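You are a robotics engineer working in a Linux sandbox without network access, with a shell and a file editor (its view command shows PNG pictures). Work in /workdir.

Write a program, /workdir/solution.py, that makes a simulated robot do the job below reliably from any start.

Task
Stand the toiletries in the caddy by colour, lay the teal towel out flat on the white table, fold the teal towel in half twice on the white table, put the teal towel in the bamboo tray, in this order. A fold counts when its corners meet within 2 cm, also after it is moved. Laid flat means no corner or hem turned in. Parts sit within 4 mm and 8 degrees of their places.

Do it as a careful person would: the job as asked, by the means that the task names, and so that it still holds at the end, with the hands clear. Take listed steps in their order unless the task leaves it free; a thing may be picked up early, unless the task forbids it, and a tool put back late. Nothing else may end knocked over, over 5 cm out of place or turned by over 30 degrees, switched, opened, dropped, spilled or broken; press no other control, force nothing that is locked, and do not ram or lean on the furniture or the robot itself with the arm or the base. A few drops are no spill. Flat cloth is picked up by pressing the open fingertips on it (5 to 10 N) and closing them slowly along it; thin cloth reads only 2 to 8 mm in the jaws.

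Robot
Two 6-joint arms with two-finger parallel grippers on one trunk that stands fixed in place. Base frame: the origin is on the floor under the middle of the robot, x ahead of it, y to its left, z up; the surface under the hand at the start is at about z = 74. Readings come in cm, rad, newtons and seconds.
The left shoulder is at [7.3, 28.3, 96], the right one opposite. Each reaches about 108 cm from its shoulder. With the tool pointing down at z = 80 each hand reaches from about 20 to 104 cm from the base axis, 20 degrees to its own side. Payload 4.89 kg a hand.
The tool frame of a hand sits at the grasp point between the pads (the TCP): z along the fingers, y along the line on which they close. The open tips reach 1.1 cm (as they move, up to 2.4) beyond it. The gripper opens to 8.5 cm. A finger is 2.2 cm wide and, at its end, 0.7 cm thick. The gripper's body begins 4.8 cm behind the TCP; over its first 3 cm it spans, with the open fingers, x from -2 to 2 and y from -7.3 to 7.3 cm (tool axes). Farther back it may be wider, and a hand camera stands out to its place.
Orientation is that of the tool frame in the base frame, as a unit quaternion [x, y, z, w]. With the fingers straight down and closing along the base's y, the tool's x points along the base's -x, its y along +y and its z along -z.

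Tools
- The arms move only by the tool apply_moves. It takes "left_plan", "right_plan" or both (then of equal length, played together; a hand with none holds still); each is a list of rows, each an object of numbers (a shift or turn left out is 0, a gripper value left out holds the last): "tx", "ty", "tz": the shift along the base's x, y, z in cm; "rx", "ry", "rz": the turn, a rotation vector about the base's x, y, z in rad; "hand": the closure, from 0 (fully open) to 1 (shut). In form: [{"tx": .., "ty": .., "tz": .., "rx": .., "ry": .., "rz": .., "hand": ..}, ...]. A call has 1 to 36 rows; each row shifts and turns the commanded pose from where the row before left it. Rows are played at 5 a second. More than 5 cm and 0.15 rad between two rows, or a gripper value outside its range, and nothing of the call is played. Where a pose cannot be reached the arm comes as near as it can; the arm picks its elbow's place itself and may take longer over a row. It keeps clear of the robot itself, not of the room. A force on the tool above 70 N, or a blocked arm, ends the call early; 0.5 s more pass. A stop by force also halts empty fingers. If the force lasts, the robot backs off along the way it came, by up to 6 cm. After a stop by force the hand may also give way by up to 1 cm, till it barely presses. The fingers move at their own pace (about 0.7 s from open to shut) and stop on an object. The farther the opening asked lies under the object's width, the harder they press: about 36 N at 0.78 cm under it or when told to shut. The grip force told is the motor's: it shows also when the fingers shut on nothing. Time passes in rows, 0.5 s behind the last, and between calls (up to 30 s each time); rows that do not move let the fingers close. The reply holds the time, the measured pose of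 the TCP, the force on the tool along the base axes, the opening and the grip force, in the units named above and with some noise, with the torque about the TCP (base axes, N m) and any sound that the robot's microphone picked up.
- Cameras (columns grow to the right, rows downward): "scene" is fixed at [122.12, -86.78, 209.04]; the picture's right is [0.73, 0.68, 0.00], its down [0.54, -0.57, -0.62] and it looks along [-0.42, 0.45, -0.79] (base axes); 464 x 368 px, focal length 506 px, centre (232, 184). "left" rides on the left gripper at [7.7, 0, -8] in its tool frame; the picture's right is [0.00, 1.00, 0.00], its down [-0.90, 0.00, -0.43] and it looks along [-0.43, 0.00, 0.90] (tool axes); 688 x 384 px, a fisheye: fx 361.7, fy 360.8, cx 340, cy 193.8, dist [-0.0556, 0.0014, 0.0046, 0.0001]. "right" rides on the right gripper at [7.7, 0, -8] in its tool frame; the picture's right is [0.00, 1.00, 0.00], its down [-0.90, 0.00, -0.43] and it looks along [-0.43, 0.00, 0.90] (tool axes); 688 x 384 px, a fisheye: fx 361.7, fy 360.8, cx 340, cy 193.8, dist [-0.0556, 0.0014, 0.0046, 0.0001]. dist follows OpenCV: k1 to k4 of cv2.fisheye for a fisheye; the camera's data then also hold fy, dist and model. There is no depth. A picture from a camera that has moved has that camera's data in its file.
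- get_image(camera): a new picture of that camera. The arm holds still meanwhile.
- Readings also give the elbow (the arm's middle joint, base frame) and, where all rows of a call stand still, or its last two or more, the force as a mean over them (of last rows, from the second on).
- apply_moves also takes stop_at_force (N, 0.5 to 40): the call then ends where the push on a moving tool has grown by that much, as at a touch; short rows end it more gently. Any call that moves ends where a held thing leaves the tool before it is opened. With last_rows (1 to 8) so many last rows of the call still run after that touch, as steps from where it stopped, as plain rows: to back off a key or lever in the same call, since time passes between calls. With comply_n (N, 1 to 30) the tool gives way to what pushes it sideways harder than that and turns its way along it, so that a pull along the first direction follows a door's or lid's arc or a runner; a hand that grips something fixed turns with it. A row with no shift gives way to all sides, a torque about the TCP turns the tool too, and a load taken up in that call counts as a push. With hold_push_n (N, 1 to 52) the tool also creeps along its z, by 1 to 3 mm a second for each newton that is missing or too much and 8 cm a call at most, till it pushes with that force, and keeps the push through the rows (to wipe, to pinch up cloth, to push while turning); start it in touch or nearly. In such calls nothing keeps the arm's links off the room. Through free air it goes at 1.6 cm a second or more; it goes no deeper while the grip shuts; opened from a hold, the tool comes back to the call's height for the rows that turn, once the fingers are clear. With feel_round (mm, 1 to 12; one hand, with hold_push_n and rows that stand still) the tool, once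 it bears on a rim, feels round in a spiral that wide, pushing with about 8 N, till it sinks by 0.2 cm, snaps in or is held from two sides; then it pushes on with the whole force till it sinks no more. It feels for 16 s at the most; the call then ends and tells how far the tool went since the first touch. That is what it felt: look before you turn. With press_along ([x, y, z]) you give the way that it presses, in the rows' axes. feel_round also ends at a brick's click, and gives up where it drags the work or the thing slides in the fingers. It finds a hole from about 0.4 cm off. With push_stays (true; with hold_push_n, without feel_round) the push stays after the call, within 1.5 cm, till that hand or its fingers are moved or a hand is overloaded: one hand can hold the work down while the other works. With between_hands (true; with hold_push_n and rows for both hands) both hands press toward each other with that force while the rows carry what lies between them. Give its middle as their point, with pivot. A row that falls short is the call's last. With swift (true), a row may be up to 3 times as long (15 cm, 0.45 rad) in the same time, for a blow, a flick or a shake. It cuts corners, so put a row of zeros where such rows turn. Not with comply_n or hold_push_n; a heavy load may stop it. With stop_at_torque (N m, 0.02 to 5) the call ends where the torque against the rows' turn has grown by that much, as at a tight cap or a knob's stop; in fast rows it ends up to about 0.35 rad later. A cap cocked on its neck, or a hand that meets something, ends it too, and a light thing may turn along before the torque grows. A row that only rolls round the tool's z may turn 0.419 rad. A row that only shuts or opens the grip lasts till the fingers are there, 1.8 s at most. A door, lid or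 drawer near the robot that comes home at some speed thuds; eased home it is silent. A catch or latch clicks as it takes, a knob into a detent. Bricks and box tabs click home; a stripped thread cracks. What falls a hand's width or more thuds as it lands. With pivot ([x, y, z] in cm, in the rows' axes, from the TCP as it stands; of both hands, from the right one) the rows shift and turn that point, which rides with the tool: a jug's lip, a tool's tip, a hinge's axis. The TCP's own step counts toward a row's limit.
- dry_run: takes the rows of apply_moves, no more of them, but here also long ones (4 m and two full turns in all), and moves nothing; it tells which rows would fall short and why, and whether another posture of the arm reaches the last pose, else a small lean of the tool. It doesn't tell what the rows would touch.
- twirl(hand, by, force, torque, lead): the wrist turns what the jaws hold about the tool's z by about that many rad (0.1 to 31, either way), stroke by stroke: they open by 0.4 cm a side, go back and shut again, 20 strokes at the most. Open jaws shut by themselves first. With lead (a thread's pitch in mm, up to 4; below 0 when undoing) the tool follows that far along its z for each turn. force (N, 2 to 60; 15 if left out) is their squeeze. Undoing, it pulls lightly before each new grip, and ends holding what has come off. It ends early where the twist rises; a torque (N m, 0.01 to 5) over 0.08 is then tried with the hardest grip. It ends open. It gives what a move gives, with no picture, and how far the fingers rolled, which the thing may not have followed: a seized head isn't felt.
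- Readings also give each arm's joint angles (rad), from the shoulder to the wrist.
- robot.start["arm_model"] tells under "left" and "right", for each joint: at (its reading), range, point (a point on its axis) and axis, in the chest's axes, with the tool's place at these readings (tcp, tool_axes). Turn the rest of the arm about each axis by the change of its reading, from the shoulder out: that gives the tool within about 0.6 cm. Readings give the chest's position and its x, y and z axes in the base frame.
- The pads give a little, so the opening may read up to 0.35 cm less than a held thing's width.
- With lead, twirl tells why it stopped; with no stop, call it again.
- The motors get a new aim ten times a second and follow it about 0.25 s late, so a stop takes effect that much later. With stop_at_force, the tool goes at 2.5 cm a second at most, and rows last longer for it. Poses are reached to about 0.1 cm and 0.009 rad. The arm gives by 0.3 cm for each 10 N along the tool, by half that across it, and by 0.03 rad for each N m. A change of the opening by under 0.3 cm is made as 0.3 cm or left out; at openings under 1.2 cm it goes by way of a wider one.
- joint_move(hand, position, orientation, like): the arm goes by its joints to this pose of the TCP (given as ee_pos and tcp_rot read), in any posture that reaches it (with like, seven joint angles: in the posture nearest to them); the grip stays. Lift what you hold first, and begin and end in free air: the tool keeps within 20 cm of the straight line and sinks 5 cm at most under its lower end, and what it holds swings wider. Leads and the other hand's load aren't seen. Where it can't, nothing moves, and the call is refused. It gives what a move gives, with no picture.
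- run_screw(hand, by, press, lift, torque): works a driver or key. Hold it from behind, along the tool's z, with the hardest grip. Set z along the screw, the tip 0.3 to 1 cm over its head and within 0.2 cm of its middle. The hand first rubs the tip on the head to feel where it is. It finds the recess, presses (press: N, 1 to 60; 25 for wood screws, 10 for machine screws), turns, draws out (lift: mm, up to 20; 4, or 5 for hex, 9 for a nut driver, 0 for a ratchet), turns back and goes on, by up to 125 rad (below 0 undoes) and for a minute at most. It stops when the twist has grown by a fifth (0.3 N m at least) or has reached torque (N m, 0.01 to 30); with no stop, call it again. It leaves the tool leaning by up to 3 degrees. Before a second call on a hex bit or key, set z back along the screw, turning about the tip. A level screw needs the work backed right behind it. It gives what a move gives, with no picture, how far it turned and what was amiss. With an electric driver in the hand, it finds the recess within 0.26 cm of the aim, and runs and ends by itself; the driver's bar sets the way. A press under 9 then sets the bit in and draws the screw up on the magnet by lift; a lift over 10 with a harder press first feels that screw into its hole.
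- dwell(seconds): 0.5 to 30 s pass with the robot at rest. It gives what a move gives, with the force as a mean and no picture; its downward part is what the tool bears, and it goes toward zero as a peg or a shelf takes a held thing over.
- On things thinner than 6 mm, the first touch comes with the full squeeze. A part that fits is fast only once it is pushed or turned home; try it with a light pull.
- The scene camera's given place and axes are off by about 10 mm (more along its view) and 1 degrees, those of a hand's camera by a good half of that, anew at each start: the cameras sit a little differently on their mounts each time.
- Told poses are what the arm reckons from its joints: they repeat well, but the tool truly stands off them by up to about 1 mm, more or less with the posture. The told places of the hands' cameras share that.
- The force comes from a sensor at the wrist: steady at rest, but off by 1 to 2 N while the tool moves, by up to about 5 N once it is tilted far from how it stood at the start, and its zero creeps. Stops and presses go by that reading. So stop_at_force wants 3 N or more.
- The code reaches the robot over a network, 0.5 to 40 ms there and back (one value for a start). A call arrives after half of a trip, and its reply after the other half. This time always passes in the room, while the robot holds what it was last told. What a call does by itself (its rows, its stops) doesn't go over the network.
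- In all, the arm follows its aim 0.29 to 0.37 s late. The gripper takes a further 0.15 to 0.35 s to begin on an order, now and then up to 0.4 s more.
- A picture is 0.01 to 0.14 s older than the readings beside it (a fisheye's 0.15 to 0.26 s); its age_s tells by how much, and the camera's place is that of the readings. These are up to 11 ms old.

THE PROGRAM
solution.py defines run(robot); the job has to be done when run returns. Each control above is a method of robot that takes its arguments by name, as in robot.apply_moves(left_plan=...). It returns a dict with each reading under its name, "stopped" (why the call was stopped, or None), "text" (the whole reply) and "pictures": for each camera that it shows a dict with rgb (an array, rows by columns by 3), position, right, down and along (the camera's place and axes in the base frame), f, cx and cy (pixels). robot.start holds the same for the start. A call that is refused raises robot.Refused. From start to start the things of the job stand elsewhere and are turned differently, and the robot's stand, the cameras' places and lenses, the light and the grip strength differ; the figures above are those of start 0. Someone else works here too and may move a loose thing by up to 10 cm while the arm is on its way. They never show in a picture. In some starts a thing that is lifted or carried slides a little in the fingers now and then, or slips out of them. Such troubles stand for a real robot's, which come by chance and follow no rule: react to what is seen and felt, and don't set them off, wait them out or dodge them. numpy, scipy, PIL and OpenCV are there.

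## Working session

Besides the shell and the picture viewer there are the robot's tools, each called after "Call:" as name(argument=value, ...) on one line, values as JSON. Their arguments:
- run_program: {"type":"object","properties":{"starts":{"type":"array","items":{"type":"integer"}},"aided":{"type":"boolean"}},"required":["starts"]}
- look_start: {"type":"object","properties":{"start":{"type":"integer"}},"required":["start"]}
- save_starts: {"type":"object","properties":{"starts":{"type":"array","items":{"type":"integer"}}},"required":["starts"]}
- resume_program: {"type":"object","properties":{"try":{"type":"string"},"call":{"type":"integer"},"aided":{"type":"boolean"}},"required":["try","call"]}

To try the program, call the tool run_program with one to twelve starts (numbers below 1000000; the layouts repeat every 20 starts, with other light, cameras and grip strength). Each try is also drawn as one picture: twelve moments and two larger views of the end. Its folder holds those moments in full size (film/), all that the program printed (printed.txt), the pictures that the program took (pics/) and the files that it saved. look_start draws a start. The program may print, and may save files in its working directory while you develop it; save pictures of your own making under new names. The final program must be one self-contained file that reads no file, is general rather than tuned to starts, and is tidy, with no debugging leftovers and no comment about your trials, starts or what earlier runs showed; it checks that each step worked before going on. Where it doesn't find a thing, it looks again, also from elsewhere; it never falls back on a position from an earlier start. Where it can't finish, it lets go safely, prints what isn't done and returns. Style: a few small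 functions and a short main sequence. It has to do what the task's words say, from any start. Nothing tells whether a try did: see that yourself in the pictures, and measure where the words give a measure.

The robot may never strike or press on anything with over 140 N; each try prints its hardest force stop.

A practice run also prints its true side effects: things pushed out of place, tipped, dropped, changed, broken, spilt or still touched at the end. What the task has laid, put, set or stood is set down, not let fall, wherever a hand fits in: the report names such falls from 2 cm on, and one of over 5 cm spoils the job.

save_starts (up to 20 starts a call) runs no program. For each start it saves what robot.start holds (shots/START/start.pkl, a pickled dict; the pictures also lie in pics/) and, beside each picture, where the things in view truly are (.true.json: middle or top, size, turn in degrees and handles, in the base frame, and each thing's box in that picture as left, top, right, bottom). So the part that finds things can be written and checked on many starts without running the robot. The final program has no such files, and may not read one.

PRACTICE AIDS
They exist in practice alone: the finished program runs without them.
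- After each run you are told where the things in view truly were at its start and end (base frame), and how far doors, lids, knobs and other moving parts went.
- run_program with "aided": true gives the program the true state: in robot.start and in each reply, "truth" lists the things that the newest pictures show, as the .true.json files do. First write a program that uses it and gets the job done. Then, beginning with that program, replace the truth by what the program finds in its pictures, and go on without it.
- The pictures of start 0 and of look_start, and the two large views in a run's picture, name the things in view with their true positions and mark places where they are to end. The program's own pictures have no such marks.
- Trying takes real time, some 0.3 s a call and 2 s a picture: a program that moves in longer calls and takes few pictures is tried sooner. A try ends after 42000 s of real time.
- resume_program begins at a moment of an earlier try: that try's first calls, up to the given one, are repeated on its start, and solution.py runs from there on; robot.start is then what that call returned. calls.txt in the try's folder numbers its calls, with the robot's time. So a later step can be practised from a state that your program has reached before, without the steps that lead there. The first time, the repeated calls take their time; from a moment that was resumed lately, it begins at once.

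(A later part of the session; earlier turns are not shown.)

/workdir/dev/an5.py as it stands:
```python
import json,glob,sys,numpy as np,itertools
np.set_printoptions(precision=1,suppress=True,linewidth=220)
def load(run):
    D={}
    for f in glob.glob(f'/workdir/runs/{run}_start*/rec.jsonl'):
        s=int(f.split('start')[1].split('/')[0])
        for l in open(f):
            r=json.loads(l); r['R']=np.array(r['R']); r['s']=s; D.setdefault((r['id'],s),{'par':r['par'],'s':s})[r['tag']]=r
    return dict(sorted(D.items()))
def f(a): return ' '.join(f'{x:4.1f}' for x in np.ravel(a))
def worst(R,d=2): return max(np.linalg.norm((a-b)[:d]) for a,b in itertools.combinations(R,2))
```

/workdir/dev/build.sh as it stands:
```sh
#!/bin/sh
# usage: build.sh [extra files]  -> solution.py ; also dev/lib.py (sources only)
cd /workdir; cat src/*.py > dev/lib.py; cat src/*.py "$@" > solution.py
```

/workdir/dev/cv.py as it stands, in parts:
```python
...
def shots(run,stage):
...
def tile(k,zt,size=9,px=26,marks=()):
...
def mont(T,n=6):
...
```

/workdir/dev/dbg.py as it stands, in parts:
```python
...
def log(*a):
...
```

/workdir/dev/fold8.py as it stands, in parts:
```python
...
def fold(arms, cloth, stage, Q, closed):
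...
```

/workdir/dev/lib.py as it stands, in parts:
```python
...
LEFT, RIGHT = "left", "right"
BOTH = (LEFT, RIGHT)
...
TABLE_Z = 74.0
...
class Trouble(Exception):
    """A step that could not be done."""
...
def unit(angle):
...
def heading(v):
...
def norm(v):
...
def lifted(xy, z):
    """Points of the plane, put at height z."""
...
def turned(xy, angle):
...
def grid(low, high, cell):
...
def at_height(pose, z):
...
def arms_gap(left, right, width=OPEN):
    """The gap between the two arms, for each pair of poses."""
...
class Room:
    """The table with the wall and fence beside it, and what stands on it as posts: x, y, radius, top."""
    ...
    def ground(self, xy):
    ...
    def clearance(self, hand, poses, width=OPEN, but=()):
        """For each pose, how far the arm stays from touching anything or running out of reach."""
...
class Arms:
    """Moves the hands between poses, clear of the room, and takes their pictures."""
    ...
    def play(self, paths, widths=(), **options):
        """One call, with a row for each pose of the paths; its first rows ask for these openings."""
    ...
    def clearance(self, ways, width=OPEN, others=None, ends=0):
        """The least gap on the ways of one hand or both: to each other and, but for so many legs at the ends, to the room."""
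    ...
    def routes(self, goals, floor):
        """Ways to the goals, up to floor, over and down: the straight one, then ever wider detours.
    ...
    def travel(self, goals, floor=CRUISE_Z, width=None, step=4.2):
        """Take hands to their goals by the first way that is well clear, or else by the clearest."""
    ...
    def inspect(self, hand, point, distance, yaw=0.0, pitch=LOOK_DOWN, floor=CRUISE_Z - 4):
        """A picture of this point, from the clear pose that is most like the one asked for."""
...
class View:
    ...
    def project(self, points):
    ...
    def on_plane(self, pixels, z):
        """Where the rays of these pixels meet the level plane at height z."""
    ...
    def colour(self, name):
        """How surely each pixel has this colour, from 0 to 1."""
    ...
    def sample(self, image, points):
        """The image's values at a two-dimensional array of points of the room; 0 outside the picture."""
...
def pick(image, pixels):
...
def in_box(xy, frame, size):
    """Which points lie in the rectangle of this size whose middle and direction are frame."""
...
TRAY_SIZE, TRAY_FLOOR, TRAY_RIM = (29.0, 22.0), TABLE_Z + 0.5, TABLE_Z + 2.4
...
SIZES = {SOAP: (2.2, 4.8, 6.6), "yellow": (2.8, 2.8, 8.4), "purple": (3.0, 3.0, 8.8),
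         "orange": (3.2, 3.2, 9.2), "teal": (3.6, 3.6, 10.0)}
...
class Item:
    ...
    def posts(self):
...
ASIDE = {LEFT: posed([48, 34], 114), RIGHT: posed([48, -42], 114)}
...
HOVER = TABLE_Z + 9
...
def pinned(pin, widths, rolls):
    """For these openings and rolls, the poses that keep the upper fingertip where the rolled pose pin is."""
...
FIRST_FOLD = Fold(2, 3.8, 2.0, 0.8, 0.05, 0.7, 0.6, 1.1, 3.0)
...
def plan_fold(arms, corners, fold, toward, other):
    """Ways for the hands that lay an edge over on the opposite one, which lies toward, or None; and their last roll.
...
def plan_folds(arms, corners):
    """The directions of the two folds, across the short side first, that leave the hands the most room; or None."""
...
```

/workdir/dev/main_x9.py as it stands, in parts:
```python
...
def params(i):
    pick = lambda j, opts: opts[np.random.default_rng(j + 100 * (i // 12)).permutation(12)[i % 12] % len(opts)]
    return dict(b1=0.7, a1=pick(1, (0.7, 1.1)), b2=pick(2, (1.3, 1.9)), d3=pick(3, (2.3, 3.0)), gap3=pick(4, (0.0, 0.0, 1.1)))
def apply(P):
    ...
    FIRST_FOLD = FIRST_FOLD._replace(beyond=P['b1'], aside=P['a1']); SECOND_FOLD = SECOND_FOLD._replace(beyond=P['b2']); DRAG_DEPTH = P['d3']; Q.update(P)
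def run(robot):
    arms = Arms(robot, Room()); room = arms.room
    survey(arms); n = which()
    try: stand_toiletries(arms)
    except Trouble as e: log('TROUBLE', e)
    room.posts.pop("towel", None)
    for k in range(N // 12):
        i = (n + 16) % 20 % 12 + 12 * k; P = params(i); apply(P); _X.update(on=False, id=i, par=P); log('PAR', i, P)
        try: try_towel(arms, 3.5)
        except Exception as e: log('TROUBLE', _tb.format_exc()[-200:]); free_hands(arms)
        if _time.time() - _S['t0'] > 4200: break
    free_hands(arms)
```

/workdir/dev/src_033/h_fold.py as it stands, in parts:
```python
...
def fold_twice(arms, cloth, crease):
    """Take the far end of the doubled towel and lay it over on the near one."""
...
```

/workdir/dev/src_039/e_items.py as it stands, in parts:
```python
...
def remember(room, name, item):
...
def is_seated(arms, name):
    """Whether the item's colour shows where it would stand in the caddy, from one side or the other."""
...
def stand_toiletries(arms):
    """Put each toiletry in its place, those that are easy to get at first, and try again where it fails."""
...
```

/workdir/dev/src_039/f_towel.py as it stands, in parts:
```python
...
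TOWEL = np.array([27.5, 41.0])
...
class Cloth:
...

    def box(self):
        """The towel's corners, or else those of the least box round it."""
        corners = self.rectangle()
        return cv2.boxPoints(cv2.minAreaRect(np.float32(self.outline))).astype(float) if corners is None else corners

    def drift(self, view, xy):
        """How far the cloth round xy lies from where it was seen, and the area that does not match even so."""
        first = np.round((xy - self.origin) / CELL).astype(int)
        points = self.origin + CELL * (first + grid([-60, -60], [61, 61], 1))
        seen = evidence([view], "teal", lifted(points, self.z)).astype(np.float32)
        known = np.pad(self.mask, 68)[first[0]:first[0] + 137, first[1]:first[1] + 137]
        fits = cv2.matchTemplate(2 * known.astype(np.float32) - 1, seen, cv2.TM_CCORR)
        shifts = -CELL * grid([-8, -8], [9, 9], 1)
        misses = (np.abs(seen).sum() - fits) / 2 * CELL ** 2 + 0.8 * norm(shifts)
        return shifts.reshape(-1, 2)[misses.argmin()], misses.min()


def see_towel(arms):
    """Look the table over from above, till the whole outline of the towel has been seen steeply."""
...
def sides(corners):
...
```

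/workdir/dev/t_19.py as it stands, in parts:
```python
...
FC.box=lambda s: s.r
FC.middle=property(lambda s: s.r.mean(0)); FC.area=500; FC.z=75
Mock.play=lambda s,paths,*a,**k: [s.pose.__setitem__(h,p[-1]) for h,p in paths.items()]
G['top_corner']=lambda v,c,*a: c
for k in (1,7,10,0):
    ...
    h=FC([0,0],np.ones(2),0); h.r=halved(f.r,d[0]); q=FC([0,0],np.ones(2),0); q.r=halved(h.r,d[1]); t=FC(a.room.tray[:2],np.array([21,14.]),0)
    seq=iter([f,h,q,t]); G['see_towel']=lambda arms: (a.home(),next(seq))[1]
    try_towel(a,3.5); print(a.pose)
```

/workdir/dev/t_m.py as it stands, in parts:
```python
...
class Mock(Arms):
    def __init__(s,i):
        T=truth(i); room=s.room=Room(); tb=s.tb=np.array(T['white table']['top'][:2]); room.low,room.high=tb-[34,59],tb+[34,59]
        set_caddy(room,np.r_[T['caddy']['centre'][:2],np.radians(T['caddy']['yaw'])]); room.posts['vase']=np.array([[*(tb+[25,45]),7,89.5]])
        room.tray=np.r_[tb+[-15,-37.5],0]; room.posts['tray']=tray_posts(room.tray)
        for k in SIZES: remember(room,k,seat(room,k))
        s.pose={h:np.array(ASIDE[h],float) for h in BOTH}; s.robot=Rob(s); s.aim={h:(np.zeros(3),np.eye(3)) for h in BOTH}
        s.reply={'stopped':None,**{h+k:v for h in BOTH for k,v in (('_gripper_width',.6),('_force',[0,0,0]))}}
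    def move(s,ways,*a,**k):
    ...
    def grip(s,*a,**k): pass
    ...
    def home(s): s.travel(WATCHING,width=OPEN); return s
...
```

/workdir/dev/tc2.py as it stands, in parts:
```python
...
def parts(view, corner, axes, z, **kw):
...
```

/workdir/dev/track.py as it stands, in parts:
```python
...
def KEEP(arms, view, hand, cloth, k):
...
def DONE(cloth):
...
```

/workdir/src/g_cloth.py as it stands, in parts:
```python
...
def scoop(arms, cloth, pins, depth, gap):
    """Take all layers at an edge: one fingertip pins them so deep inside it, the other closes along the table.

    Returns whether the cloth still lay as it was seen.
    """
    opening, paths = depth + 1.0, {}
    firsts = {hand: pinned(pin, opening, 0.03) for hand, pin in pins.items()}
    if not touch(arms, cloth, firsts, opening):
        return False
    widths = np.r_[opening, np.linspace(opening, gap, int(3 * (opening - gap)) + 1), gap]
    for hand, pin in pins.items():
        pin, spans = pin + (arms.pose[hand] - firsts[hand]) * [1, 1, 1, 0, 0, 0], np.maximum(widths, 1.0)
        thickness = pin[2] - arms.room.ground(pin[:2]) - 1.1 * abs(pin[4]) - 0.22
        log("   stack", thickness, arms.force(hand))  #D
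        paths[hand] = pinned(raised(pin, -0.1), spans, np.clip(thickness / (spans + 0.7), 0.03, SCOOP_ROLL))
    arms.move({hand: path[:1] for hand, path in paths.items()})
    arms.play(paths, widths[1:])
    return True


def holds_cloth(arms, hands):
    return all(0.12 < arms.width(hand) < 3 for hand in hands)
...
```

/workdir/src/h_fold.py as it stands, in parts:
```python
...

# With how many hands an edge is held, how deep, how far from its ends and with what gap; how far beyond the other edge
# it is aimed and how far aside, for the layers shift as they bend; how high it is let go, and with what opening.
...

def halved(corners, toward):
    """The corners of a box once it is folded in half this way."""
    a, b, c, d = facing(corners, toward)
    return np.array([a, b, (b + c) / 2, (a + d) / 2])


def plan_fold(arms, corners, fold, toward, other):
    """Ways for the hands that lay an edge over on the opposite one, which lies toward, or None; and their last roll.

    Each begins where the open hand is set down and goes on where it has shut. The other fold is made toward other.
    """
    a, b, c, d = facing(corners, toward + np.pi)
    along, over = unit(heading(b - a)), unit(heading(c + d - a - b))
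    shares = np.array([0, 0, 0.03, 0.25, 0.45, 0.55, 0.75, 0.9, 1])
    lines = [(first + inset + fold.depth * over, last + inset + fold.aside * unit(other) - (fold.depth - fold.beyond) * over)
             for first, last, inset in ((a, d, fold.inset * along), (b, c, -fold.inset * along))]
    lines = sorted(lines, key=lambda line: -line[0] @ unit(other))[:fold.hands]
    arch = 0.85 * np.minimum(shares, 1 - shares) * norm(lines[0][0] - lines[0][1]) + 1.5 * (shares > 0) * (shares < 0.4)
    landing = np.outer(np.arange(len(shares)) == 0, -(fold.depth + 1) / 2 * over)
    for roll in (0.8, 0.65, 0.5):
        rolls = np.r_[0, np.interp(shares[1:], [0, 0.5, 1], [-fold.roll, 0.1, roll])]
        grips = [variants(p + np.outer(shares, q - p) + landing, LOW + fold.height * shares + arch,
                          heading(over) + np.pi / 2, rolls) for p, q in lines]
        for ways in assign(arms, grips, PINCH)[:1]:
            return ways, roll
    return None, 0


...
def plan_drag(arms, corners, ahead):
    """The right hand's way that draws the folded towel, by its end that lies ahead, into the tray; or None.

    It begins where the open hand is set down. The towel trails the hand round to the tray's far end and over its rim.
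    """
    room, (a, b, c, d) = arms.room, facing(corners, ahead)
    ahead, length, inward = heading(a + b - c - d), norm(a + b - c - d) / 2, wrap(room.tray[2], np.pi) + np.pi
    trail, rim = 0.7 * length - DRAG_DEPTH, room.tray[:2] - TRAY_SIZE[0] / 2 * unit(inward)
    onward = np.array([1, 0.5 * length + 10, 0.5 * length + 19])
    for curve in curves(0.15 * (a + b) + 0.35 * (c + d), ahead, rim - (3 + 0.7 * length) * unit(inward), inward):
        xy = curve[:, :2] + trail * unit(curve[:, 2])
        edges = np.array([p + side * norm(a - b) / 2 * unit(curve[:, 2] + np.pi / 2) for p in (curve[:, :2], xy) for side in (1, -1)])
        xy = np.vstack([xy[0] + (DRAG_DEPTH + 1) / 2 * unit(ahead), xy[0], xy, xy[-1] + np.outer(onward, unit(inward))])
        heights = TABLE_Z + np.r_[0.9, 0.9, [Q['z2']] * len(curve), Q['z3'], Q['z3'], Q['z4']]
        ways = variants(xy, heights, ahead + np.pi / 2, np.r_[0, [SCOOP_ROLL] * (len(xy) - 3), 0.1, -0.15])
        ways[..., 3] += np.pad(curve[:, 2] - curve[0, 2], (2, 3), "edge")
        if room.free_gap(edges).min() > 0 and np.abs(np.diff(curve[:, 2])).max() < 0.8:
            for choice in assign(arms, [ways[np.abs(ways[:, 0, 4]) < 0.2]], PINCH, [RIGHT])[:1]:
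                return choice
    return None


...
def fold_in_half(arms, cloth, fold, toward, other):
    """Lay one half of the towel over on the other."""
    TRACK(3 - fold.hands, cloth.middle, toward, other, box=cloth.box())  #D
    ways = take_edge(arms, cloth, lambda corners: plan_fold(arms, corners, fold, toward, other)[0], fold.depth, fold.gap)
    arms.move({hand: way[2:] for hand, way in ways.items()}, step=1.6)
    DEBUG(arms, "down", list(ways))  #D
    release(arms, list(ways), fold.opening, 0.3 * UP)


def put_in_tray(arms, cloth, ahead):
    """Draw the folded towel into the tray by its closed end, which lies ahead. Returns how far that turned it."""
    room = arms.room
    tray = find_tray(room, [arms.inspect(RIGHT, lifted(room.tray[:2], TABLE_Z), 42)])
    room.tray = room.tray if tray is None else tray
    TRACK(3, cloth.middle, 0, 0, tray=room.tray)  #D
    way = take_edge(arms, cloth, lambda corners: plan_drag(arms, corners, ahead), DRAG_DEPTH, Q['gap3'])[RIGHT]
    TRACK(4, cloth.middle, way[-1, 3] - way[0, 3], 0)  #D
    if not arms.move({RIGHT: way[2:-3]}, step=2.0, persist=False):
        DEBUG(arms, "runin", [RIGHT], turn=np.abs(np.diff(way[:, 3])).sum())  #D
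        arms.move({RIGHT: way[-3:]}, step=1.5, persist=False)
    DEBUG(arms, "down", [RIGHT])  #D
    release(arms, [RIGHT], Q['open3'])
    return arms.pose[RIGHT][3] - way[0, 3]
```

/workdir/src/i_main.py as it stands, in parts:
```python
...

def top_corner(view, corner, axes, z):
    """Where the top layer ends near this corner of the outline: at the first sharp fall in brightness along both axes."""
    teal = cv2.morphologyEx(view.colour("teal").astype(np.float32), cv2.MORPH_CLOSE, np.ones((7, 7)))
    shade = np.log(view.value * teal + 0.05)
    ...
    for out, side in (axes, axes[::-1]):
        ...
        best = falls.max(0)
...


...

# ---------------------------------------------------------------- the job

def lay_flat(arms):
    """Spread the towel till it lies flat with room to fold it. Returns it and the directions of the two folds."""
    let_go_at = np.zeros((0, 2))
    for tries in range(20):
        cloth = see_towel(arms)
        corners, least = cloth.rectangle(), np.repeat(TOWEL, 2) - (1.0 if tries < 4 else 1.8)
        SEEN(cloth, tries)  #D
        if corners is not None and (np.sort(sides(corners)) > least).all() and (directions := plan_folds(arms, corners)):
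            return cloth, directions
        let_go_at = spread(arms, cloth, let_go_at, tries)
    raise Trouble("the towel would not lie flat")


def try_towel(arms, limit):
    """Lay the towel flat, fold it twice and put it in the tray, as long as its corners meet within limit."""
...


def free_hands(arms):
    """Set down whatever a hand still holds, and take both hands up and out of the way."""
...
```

```bash
cd /workdir; cat >> dev/tc2.py <<'E'
def corners_seen(view, corner, axes, z, thr=0.0225, **kw):
    cells, teal, S = parts(view, corner, axes, z, **kw)
    top = cells.reshape(-1, 2)[np.argmax(S - 0.01 * cells.sum(-1) + (S > thr))]
    cloth = cells[ndimage.binary_opening(teal > 0.5, np.ones((3, 3)))]
    return corner + np.vstack([top, cloth[np.argmax(cloth @ unit(np.array([0.35, 0.8, 1.2])).T, 0)]]) @ axes
E
cat > dev/t_24.py <<'E'
import sys; sys.path.insert(0,'/workdir/dev')
from cv import *
from tc2 import *
np.set_printoptions(precision=1,suppress=True,linewidth=200)
Z={'1':74.9,'2':76,'3':76.5}
K=[(st,k) for st in '123' for k in shots('041',st)]
for kw in (dict(s1=1.5,s2=6,cap=0.03),dict(s1=1.5,s2=6,cap=0.03,n=40),dict(s1=1.5,s2=8,cap=0.04,thr=0.027)):
    E=[];L={s:[] for s in '123'};T=[]
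    for st,k in K:
        P=corners_seen(k['view'],k['c'],k['ax'],Z[st],**kw); t=k['view'].on_plane(k['view'].project(k['C'][-1]),Z[st])[:2]
        E.append(norm(P[0]-t)); L[st].append((k['W'],worst(P)))
        if E[-1]>0.6 or abs(k['W']-worst(P))>0.6: T.append(tile(k,Z[st],px=20,marks=P))
    print(kw,np.median(E),np.sort(E)[-10:])
for s in '23': print(s,' '.join(f'{a:.1f}/{b:.1f}' for a,b in sorted(L[s])))
mont(T,7)
E
python dev/t_24.py
```

```text
{'s1': 1.5, 's2': 6, 'cap': 0.03} 0.1526555954558125 [ 0.5  7.4  9.8 10.2 10.4 11.2 11.4 11.4 11.4 12. ]
{'s1': 1.5, 's2': 6, 'cap': 0.03, 'n': 40} 0.17483030230137395 [11.3 11.3 11.3 11.5 11.6 11.6 11.7 11.8 11.8 12. ]
{'s1': 1.5, 's2': 8, 'cap': 0.04, 'thr': 0.027} 0.14770355293851767 [ 0.3  0.3  0.4  0.4  0.5  0.6 10.4 11.2 11.4 11.8]
2 0.5/0.6 0.8/0.5 0.8/0.9 0.8/0.3 0.8/11.0 0.9/0.9 1.0/0.6 1.1/0.8 1.1/1.0 1.1/0.7 1.1/0.8 1.2/0.9 1.3/1.3 1.3/1.0 1.3/1.0 1.4/0.7 1.4/1.0 1.5/1.3 1.5/1.6 1.5/1.2 1.6/1.4 1.7/1.9 1.8/0.6 1.9/0.7 1.9/0.5 2.0/2.0 2.3/1.0
3 0.8/0.9 1.1/0.9 1.3/1.6 1.3/1.2 1.4/1.5 1.4/1.5 1.4/1.1 1.4/0.8 1.5/1.6 1.5/1.3 1.5/1.3 1.6/1.4 1.6/1.5 1.6/2.0 1.6/1.7 1.8/1.0 1.9/2.1 2.0/2.1 2.0/1.7 2.1/1.3 2.1/2.1 2.1/1.9 2.4/2.6 2.5/2.0 2.6/2.8 3.2/3.5
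```

View /workdir/dev/m.png

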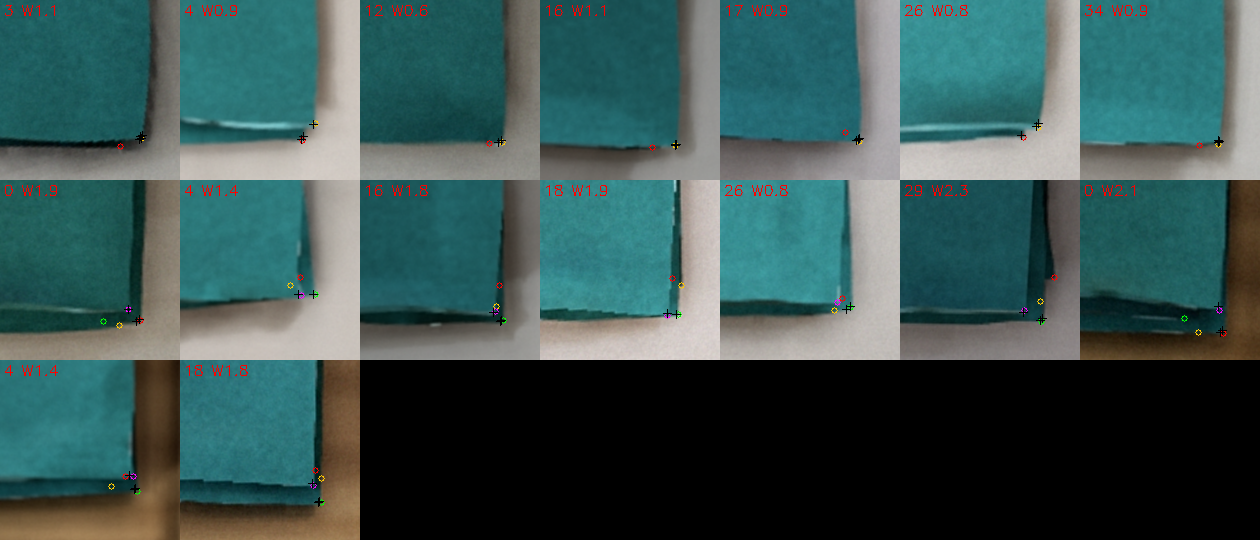

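```bash
cd /workdir; cat > dev/t_25.py <<'E'
import sys; sys.path.insert(0,'/workdir/dev')
from t_m import *
a=Mock(5); a.home(); C=np.array([[34.49,-8.9],[76.11,-8.3],[75.75,18.92],[34.29,18.31]])
for h in BOTH: a.reply[h+'_gripper_width']=8.5
d=plan_folds(a,C); ways,r=plan_fold(a,C,FIRST_FOLD,*d); print(d,r,{h:w[[0,1,-1]] for h,w in ways.items()})
goals={h:at_height(pinned(w[1],4.8,0.03),HOVER) for h,w in ways.items()}
print(a.clearance({h:[g,g] for h,g in goals.items()},8.5),[a.room.clearance(h,[g],8.5) for h,g in goals.items()],arms_gap(goals[LEFT],goals[RIGHT]))
print(np.sort([a.clearance(w,8.5,ends=1) for w in a.routes(goals,HOVER+3)])[-10:])
E
python dev/t_25.py; grep -h "2before\|2pinched\|2down\|2done\|stack" runs/041_start69/log.txt | sed -n 9,16p | cut -c1-260;  grep -h "2pinched\|2down" runs/041_start66/log.txt | head -2 | cut -c1-260; grep -h -B3 "1pinched\|1down" runs/041_start70/log.txt | grep "stack\|1pinched\|1down" | head -4 | cut -c1-260; grep -h " dry " runs/041_*/log.txt | wc -l
```

```text
(np.float64(-1.5563811792665783), np.float64(3.1560078011181116)) 0.8 {'left': array([[36.3 , 16.94, 74.9 ,  0.01,  0.  ,  0.  ],
       [36.33, 14.54, 74.9 ,  0.01,  0.  , -0.05],
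       [35.86, -5.78, 76.  ,  0.01,  0.  ,  0.8 ]]), 'right': array([[73.76, 17.49, 74.9 ,  0.01,  0.  ,  0.  ],
       [73.79, 15.09, 74.9 ,  0.01,  0.  , -0.05],
       [73.48, -5.24, 76.  ,  0.01,  0.  ,  0.8 ]])}
-0.6716864387509531 [array([8.55]), array([-0.67])] [14.63]
[-1.24 -1.24 -1.24 -1.24 -1.24 -1.24 -1.24 -1.24 -1.24 -1.24]
583/1063    stack 0.25 [0.1 0.1 2.3]
583/1063    stack 0.08 [ 0.2 -0.5  0.6]
611/1098 2before [[0.0, -0.0, 0.3], [0.7, 0.5, 0.9], [-40.5, 0.9, 1.7], [-41.8, -0.2, 0.3]] 0.52 76.2 {'mid': array([53.18, -3.7 ]), 'box': array([[ 32.19, -10.71],
617/1110    stack 0.44 [ 0.1 -0.7  2.3]
621/1115 2pinched [[0.0, -0.0, 0.3], [0.7, 0.4, 0.9], [-39.6, -0.1, 1.8], [-37.6, -1.4, 0.3]] 0.49 76.5 {'w': [1.12], 'g': [2.1], 'pose': [array([70.1 , -1.49, 74.54, -1.55,  0.  , -0.25])], 'ways': [array([[72.08, -1.23, 74.9 , -1.55,  0.  ,  0.  ],
624/1124 2down [[0.0, -0.0, 0.3], [0.7, 0.4, 0.9], [-1.7, 0.2, 3.7], [-16.2, 6.2, 0.6]] 0.32 78.5 {'w': [1.08], 'g': [0.0], 'pose': [array([35.69, -1.91, 76.28, -1.55,  0.  ,  0.8 ])]}
633/1136 2done [[0.0, -0.0, 0.3], [0.6, 0.4, 0.9], [0.2, -0.3, 1.6], [-16.2, 6.2, 0.7]] 0.32 78.5 {'area': 350, 'box': array([[ 32.3,   8.6],
757/1399    stack 0.27 [-0.2  0.6  2.8]
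352/586 2pinched [[0.0, -0.0, 0.3], [0.6, 0.4, 1.6], [-39.7, -0.2, 1.2], [-39.4, -1.1, 0.3]] 0.48 76.5 {'w': [1.36], 'g': [9.2], 'pose': [array([ 59.67, -18.53,  74.52,  -0.02,  -0.01,   0.26])], 'ways': [array([[ 59.58, -20.68,  74.9 ,  -0.01,   0.  ,  -0.  ]
356/595 2down [[0.0, -0.0, 0.3], [0.6, 0.4, 1.6], [-28.7, -0.6, 1.8], [-41.1, 0.4, 0.3]] 0.49 77.6 {'w': [1.13], 'g': [0.0], 'pose': [array([60.26, 16.53, 76.38, -0.01, -0.  , -0.8 ])]}
350/595    stack 0.12 [0.4 0.1 2.7]
350/595    stack 0.26 [-0.3 -0.3  1.3]
354/600 1pinched [[0.0, 0.0, 0.3], [-23.7, -0.7, 2.3], [0.1, -41.7, 0.3], [-23.8, -41.4, 0.8]] 0.96 76.4 {'w': [0.76, 0.8], 'g': [0.9, 1.6], 'pose': [array([ 37.15, -12.48,  74.49,  -0.  ,   0.14,   0.07]), array([ 74.62, -11.98,  74.38,  -0.  ,  -0.01,   0.15
358/607 1down [[0.0, 0.0, 0.3], [-25.9, -7.6, 0.6], [1.4, -41.8, 0.3], [-2.1, -40.4, 2.3]] 0.67 77.6 {'w': [0.76, 0.8], 'g': [0.1, 1.1], 'pose': [array([35.91,  8.8 , 75.98, -0.01,  0.15, -0.8 ]), array([73.43,  8.69, 76.01, -0.01, -0.  , -0.8 ])]}
61
```

```bash
cd /workdir; python - <<'E'
p='src/f_towel.py'; s=open(p).read()
i=s.index('    def box(self):'); j=s.index('    def drift(')
s=s[:i]+'''    def box(self):
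        """Four corners, anticlockwise, each as far out along both sides as the outline reaches near it."""
        middle, _, degrees = cv2.minAreaRect(np.float32(self.outline))
        own = turned(self.outline - middle, -np.radians(degrees))
        corners = [sign * (sign * own[own @ sign > (own @ sign).max() - 2]).max(0)
                   for sign in np.array([[1, 1], [-1, 1], [-1, -1], [1, -1]])]
        return middle + turned(corners, np.radians(degrees))

'''+s[j:]
open(p,'w').write(s)

p='src/g_cloth.py'; s=open(p).read()
s=s.replace('''    arms.play(paths, widths[1:])
''','''    arms.play(paths, widths[1:])
    log("   scooped", [arms.reply[hand + "_grip_force"] for hand in pins])  #D
    if loose := [hand for hand in pins if arms.reply[hand + "_grip_force"] < Q['firm']]:
        arms.grip(loose, [gap - 0.32] * 2)
''')
open(p,'w').write(s)

p='src/h_fold.py'; s=open(p).read()
i=s.index('# With how many'); j=s.index('def halved')
s=s[:i]+'''# How deep an edge is held, how far from its ends, with what gap and roll; how far beyond the other edge each hand
# aims it and how far aside, for the layers shift as they bend; how high it is let go, and with what opening.
Fold = collections.namedtuple("Fold", "depth inset gap roll beyond aside height opening")
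FIRST_FOLD = Fold(depth=3.8, inset=2.0, gap=0.8, roll=0.05, beyond=(0.9, 0.5), aside=0.8, height=1.1, opening=3.0)
SECOND_FOLD = Fold(depth=4.7, inset=5.0, gap=1.1, roll=0.25, beyond=(1.8,), aside=0.0, height=1.5, opening=3.6)
DRAG_DEPTH = 3.0
Q = dict(firm=3)  #D


'''+s[j:]
s=s.replace('''    lines = [(first + inset + fold.depth * over, last + inset + fold.aside * unit(other) - (fold.depth - fold.beyond) * over)
             for first, last, inset in ((a, d, fold.inset * along), (b, c, -fold.inset * along))]
    lines = sorted(lines, key=lambda line: -line[0] @ unit(other))[:fold.hands]
    arch = 0.85 * np.minimum(shares, 1 - shares) * norm(lines[0][0] - lines[0][1]) + 1.5 * (shares > 0) * (shares < 0.4)
''','''    ends = sorted(([a, d] + fold.inset * along, [b, c] - fold.inset * along), key=lambda end: -end[0] @ unit(other))
    lines = [(first + fold.depth * over, last + fold.aside * unit(other) - (fold.depth - beyond) * over)
             for (first, last), beyond in zip(ends, fold.beyond)]
    arch = 0.85 * np.minimum(shares, 1 - shares) * norm(lines[0][0] - lines[0][1]) + [11, 0, 1.5, 1.5, 0, 0, 0, 0, 0]
''')
s=s.replace('''    Each begins where the open hand is set down and goes on where it has shut. The other fold is made toward other.''','''    Each begins over the edge and goes on where the hand has shut. The other fold is made toward other.''')
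s=s.replace("np.r_[0.9, 0.9, [Q['z2']] * len(curve), Q['z3'], Q['z3'], Q['z4']]","np.r_[12, 0.9, [3] * len(curve), 5.5, 5.5, 2.2]")
s=s.replace("It begins where the open hand is set down. The towel","It begins over that end. The towel")
s=s.replace("Q['gap3']","0").replace("Q['open3']","3.4").replace("3 - fold.hands","3 - len(fold.beyond)")
open(p,'w').write(s)

p='src/i_main.py'; s=open(p).read()
i=s.index('def top_corner'); j=s.index('# ---------------------------------------------------------------- the job')
s=s[:i]+'''def hem_ends(shade):
    """For each cell, how sharply the brightness falls from row to row, all along a line that ends there."""
    wide, narrow = (ndimage.gaussian_filter(shade, (blur, 3), (1, 0)) for blur in (8, 1.5))
    lines = (cv2.line(np.zeros((31, 101)), (50, 15), (0, row), 1) for row in range(3, 28, 2))
    fall = np.minimum(wide - narrow, 0.04)
    return np.max([cv2.filter2D(fall, -1, line / line.sum(), borderType=cv2.BORDER_CONSTANT) for line in lines], 0)


def layer_corners(view, corner, axes, z):
    """At this corner of the folded towel: the top layer's own corner, and those that stick out farthest."""
    cells = grid([-10, -10], [2, 2], 0.06)
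    points = lifted(corner + cells @ axes, z)
    teal = cv2.morphologyEx(view.sample(view.colour("teal"), points), cv2.MORPH_CLOSE, np.ones((7, 7)))
    cloth = ndimage.binary_opening(teal > 0.5, np.ones((3, 3)))
    if cloth.mean() < 0.2:
        raise Trouble("the towel's corner is not to be seen")
    shade = np.log(view.sample(view.value, points) + 0.05)
    shade = teal * shade + (1 - teal) * (np.median(shade[cloth]) - 0.6)
    ends = np.minimum(hem_ends(shade), hem_ends(shade.T).T) * ndimage.minimum_filter(view.sample(view.clear, points), 25)
    top = cells.reshape(-1, 2)[np.argmax((ends > 0.027) + ends - 0.01 * cells.sum(-1))]
    outermost = cells[cloth][np.argmax(cells[cloth] @ unit(np.array([0.35, 0.8, 1.2])).T, 0)]
    return corner + np.vstack([top, outermost]) @ axes


def see_corners(arms, cloth, toward, other):
    """Look from right above at the towel's corner that lies these two ways. Returns the layers' corners there."""
    corners = cloth.box()
    k = np.argmax(corners @ (unit(toward) + unit(other)))
    hand, idle = BOTH if corners[k, 1] > 3 else BOTH[::-1]
    z = 2 * cloth.z - arms.room.ground(cloth.middle) - 0.3
    arms.travel({idle: ASIDE[idle]})
    view = arms.inspect(hand, lifted(corners[k], z), 24, floor=TABLE_Z + 7)
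    KEEP(arms, view, hand, cloth, k)  #D
    return layer_corners(view, corners[k], unit(heading(corners[k] - corners[[k - 1, k - 3]])), z)


def see_folded(arms, size):
    """The towel, if it now fills a box of this size."""
    cloth = see_towel(arms)
    DONE(cloth)  #D
    log("   SIZE", sides(cloth.box()), round(cloth.area))  #D
    if np.abs(np.sort(sides(cloth.box())) - np.repeat(size, 2) - 0.6).max() > 1.8 or cloth.area < 0.9 * size.prod():
        raise Trouble("the towel does not lie neatly folded")
    return cloth


def check_meeting(corners, limit):
    log("   CHECK", norm(corners - corners[:, None]).max())  #D
    if norm(corners - corners[:, None]).max() > limit:
        raise Trouble("the towel's corners do not meet")


'''+s[j:]
i=s.index('def try_towel'); j=s.index('def free_hands')
s=s[:i]+'''def fold_twice(arms, cloth, first, second, limit):
    """Fold the flat towel these two ways, and see that its corners meet within limit. Returns it."""
    fold_in_half(arms, cloth, FIRST_FOLD, first, second)
    cloth = see_folded(arms, TOWEL / [2, 1])
    for end in (second + np.pi, second):
        lower = see_corners(arms, cloth, first, end)
        check_meeting(lower, limit + 0.4)
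    fold_in_half(arms, cloth, SECOND_FOLD, second, first)
    cloth = see_folded(arms, TOWEL / 2)
    lowest = lower - FIRST_FOLD.aside / 2 * unit(second)
    check_meeting(np.vstack([lowest, lower, see_corners(arms, cloth, first, second)]), limit + 0.2)
    return cloth


def put_in_tray(arms, cloth, first, second, limit):
    """Take the towel, folded these two ways, into the tray, and see that its corners still meet within limit."""
    for _ in range(3):
        first, second = draw_to_tray(arms, cloth, second + np.pi) + np.array([first, second])
        cloth = see_folded(arms, TOWEL / 2)
        if in_box(cloth.outline, arms.room.tray, TRAY_SIZE).all():
            return check_meeting(see_corners(arms, cloth, first, second), limit)
    raise Trouble("the towel would not go into the tray")


def try_towel(arms, limit):
    cloth, directions = lay_flat(arms)
    cloth = fold_twice(arms, cloth, *directions, limit)
    put_in_tray(arms, cloth, *directions, limit)


'''+s[j:]
s=s.replace("        if corners is not None and (np.sort(sides(corners)) > least).all() and (directions := plan_folds(arms, corners)):\n            return cloth, directions\n",
"        if tries and corners is not None and (np.sort(sides(corners)) > least).all():\n            if directions := plan_folds(arms, cloth.box()):\n                return cloth, directions\n")
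open(p,'w').write(s)
E
sed -i 's/^def put_in_tray(arms, cloth, ahead)/def draw_to_tray(arms, cloth, ahead)/' src/h_fold.py
python - <<'E'
p='/workdir/dev/main_x9.py'; s=open(p).read()
i=s.index('    return dict('); j=s.index('def run(')
s=s[:i]+'''    return dict(firm=pick(1, (3, 3, 99)))
def apply(P): Q.update(P)
'''+s[j:].replace('try_towel(arms, 3.5)','try_towel(arms, 2.6)')
open(p,'w').write(s)
E
sh dev/build.sh dev/caddies.py dev/head.py dev/track.py dev/main_x9.py dev/dbg.py
cat > dev/t_24.py <<'E'
import sys; sys.path.insert(0,'/workdir/dev')
from cv import *
np.set_printoptions(precision=1,suppress=True,linewidth=200)
Z={'1':74.9,'2':76,'3':76.5}
K=[(st,k) for st in '123' for k in shots(sys.argv[1],st)]
E=[];L={s:[] for s in '123'};T=[]
for st,k in K:
    P=layer_corners(k['view'],k['c'],k['ax'],Z[st]); t=k['view'].on_plane(k['view'].project(k['C'][-1]),Z[st])[:2]
    E.append(norm(P[0]-t)); L[st].append((k['W'],worst(P)))
    if E[-1]>0.6: T.append(tile(k,Z[st],size=12,px=20,marks=P))
print(len(E),np.median(E),np.sort(E)[-10:])
for s in '3': print(s,' '.join(f'{a:.1f}/{b:.1f}' for a,b in sorted(L[s])))
if T: mont(T,5)
E
python dev/t_24.py 041
sed -i "s/G\['top_corner'\]=lambda v,c,\*a: c/G['layer_corners']=lambda v,c,*a: c[None]/; s/FC.area=500/FC.area=600/" dev/t_19.py; python dev/t_19.py | cut -c1-200
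```

```text
119 0.14664506944130606 [0.3 0.3 0.3 0.3 0.3 0.3 0.4 0.4 0.5 0.6]
3 0.8/0.9 1.1/0.9 1.3/1.6 1.3/1.2 1.4/1.5 1.4/1.5 1.4/1.1 1.4/0.8 1.5/1.6 1.5/1.3 1.5/1.3 1.6/1.4 1.6/1.5 1.6/2.0 1.6/1.7 1.8/1.0 1.9/2.1 2.0/2.1 2.0/1.7 2.1/1.3 2.1/2.1 2.1/1.9 2.4/2.6 2.5/2.0 2.6/2.8 3.2/3.5
1 (np.float64(-0.0007963267948964958), np.float64(1.57))Traceback (most recent call last):
  File "/workdir/dev/t_19.py", line 11, in <module>
    try_towel(a,3.5); print(a.pose)
    ~~~~~~~~~^^^^^^^
  File "<string>", line 1688, in try_towel
  File "<string>", line 1659, in lay_flat
  File "<string>", line 1464, in spread
  File "<string>", line 1420, in holds_to_try
AttributeError: 'FC' object has no attribute 'angles'
```

```bash
cd /workdir; python - <<'E'
p='src/i_main.py'; s=open(p).read()
i=s.index('def try_towel'); j=s.index('def free_hands')
s=s[:i]+'''def see_to_towel(arms, limit):
    """Lay the towel flat, fold it twice and put it in the tray."""
    cloth, directions = lay_flat(arms)
    cloth = fold_twice(arms, cloth, *directions, limit)
    put_in_tray(arms, cloth, *directions, limit)


def check_toiletries(arms):
    """Look whether each toiletry still stands in its place, and put back any that does not."""
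    for name in SIZES:
        if not is_seated(arms, name):
            remember(arms.room, name, None)
    stand_toiletries(arms)


'''+s[j:]+'''

def attempt(arms, what, step, tries=((), ())):
    """Do a step, with the arguments of one try after another, till it works. Returns whether it did, or says why not."""
    for arguments in tries:
        try:
            step(arms, *arguments)
            return True
        except (Trouble, arms.robot.Refused) as trouble:
            log("TROUBLE", what, trouble)  #D
            reason = trouble
            free_hands(arms)
    print(f"Not done: {what}, as {reason}.")
    return False


def run(robot):
    arms = Arms(robot, Room())
    if attempt(arms, "the whole job", survey):
        stood = attempt(arms, "standing the toiletries in the caddy", stand_toiletries)
        attempt(arms, "folding the towel and putting it in the tray", see_to_towel, zip(MEETING_LIMITS))
        if stood:
            attempt(arms, "keeping the toiletries in the caddy", check_toiletries)
    free_hands(arms)
'''
s=s.replace('''the job

def lay_flat(arms):
    """Spread the towel till it lies flat with room to fold it. Returns it and the directions of the two folds."""
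''','''the job

MEETING_LIMITS = (1.7, 1.7, 1.7, 1.8, 1.8, 1.9, 2.0, 2.0)   # try by try, how far apart the corners may be seen to lie


def lay_flat(arms):
    """Spread the towel till it lies flat with room to fold it. Returns it and the directions of the two folds."""
    arms.room.posts.pop("towel", None)
''')
open(p,'w').write(s)
p='src/e_items.py'; s=open(p).read()
s=s.replace('''    room.posts.pop("towel", None)
''','')
open(p,'w').write(s)
E
sed -i 's/try_towel/see_to_towel/' dev/main_x9.py dev/t_19.py; sed -i 's/^    free_hands(arms)$/    attempt(arms, "check", check_toiletries); free_hands(arms)/' dev/main_x9.py
sed -i 's/seq=iter(\[f,h,q,t\])/G["spread"]=lambda *a: 0; seq=iter([f,f,h,q,t])/' dev/t_19.py
sh dev/build.sh dev/caddies.py dev/head.py dev/track.py dev/main_x9.py dev/dbg.py; python dev/t_19.py | cut -c1-100; cat dev/main_x9.py;  (python dev/t_18.py 0 1 2 3 4 > dev/o1.txt & python dev/t_18.py 7 10 13 15 19 > dev/o2.txt; wait); cat dev/o1.txt dev/o2.txt | grep -c "FAIL\|none"
```

```text
1 (np.float64(-0.0007963267948964958), np.float64(1.57))
N = 36
def params(i):
    pick = lambda j, opts: opts[np.random.default_rng(j + 100 * (i // 12)).permutation(12)[i % 12] % len(opts)]
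    return dict(firm=pick(1, (3, 3, 99)))
def apply(P): Q.update(P)
def run(robot):
    arms = Arms(robot, Room()); room = arms.room
    survey(arms); n = which()
    try: stand_toiletries(arms)
    except Trouble as e: log('TROUBLE', e)
    room.posts.pop("towel", None)
    for k in range(N // 12):
        i = (n + 16) % 20 % 12 + 12 * k; P = params(i); apply(P); _X.update(on=False, id=i, par=P); log('PAR', i, P)
        try: see_to_towel(arms, 2.6)
        except Exception as e: log('TROUBLE', _tb.format_exc()[-200:]); free_hands(arms)
        if _time.time() - _S['t0'] > 4200: break
    attempt(arms, "check", check_toiletries); free_hands(arms)
0Traceback (most recent call last):
  File "/workdir/dev/t_19.py", line 11, in <module>
    see_to_towel(a,3.5); print(a.pose)
    ~~~~~~~~~~~~^^^^^^^
  File "<string>", line 1693, in see_to_towel
  File "<string>", line 1668, in fold_twice
  File "<string>", line 1570, in fold_in_half
  File "<string>", line 1560, in take_edge
  File "<string>", line 1318, in scoop
KeyError: 'left_grip_force'
```

```bash
cd /workdir; sed -i "s/('_gripper_width',.6),/('_gripper_width',.6),('_grip_force',1),/" dev/t_m.py; python dev/t_19.py | cut -c1-100; sed -i 's/(n + 16) % 20 % 12/(n + 4) % 20 % 12/' dev/main_x9.py; sh dev/build.sh dev/caddies.py dev/head.py dev/track.py dev/main_x9.py dev/dbg.py
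```

```text
1 (np.float64(-0.0007963267948964958), np.float64(1.57))
{'left': array([ 48.,  34., 114.,   0.,   0.,   0.]), 'right': array([ 55.52, -54.5 ,  86.38,   0.  
7 (np.float64(-0.0007963267948964958), np.float64(1.57))
{'left': array([ 48.,  34., 114.,   0.,   0.,   0.]), 'right': array([ 55.52, -49.5 ,  86.38,   0.  
10 (np.float64(-3.1423889803846894), np.float64(1.57))
{'left': array([ 48.,  34., 114.,   0.,   0.,   0.]), 'right': array([ 55.52, -30.5 ,  86.38,   0.  
0 (np.float64(-0.0007963267948964958), np.float64(1.57))
{'left': array([ 48.,  34., 114.,   0.,   0.,   0.]), 'right': array([ 70.52, -54.5 ,  86.38,   0.  
```

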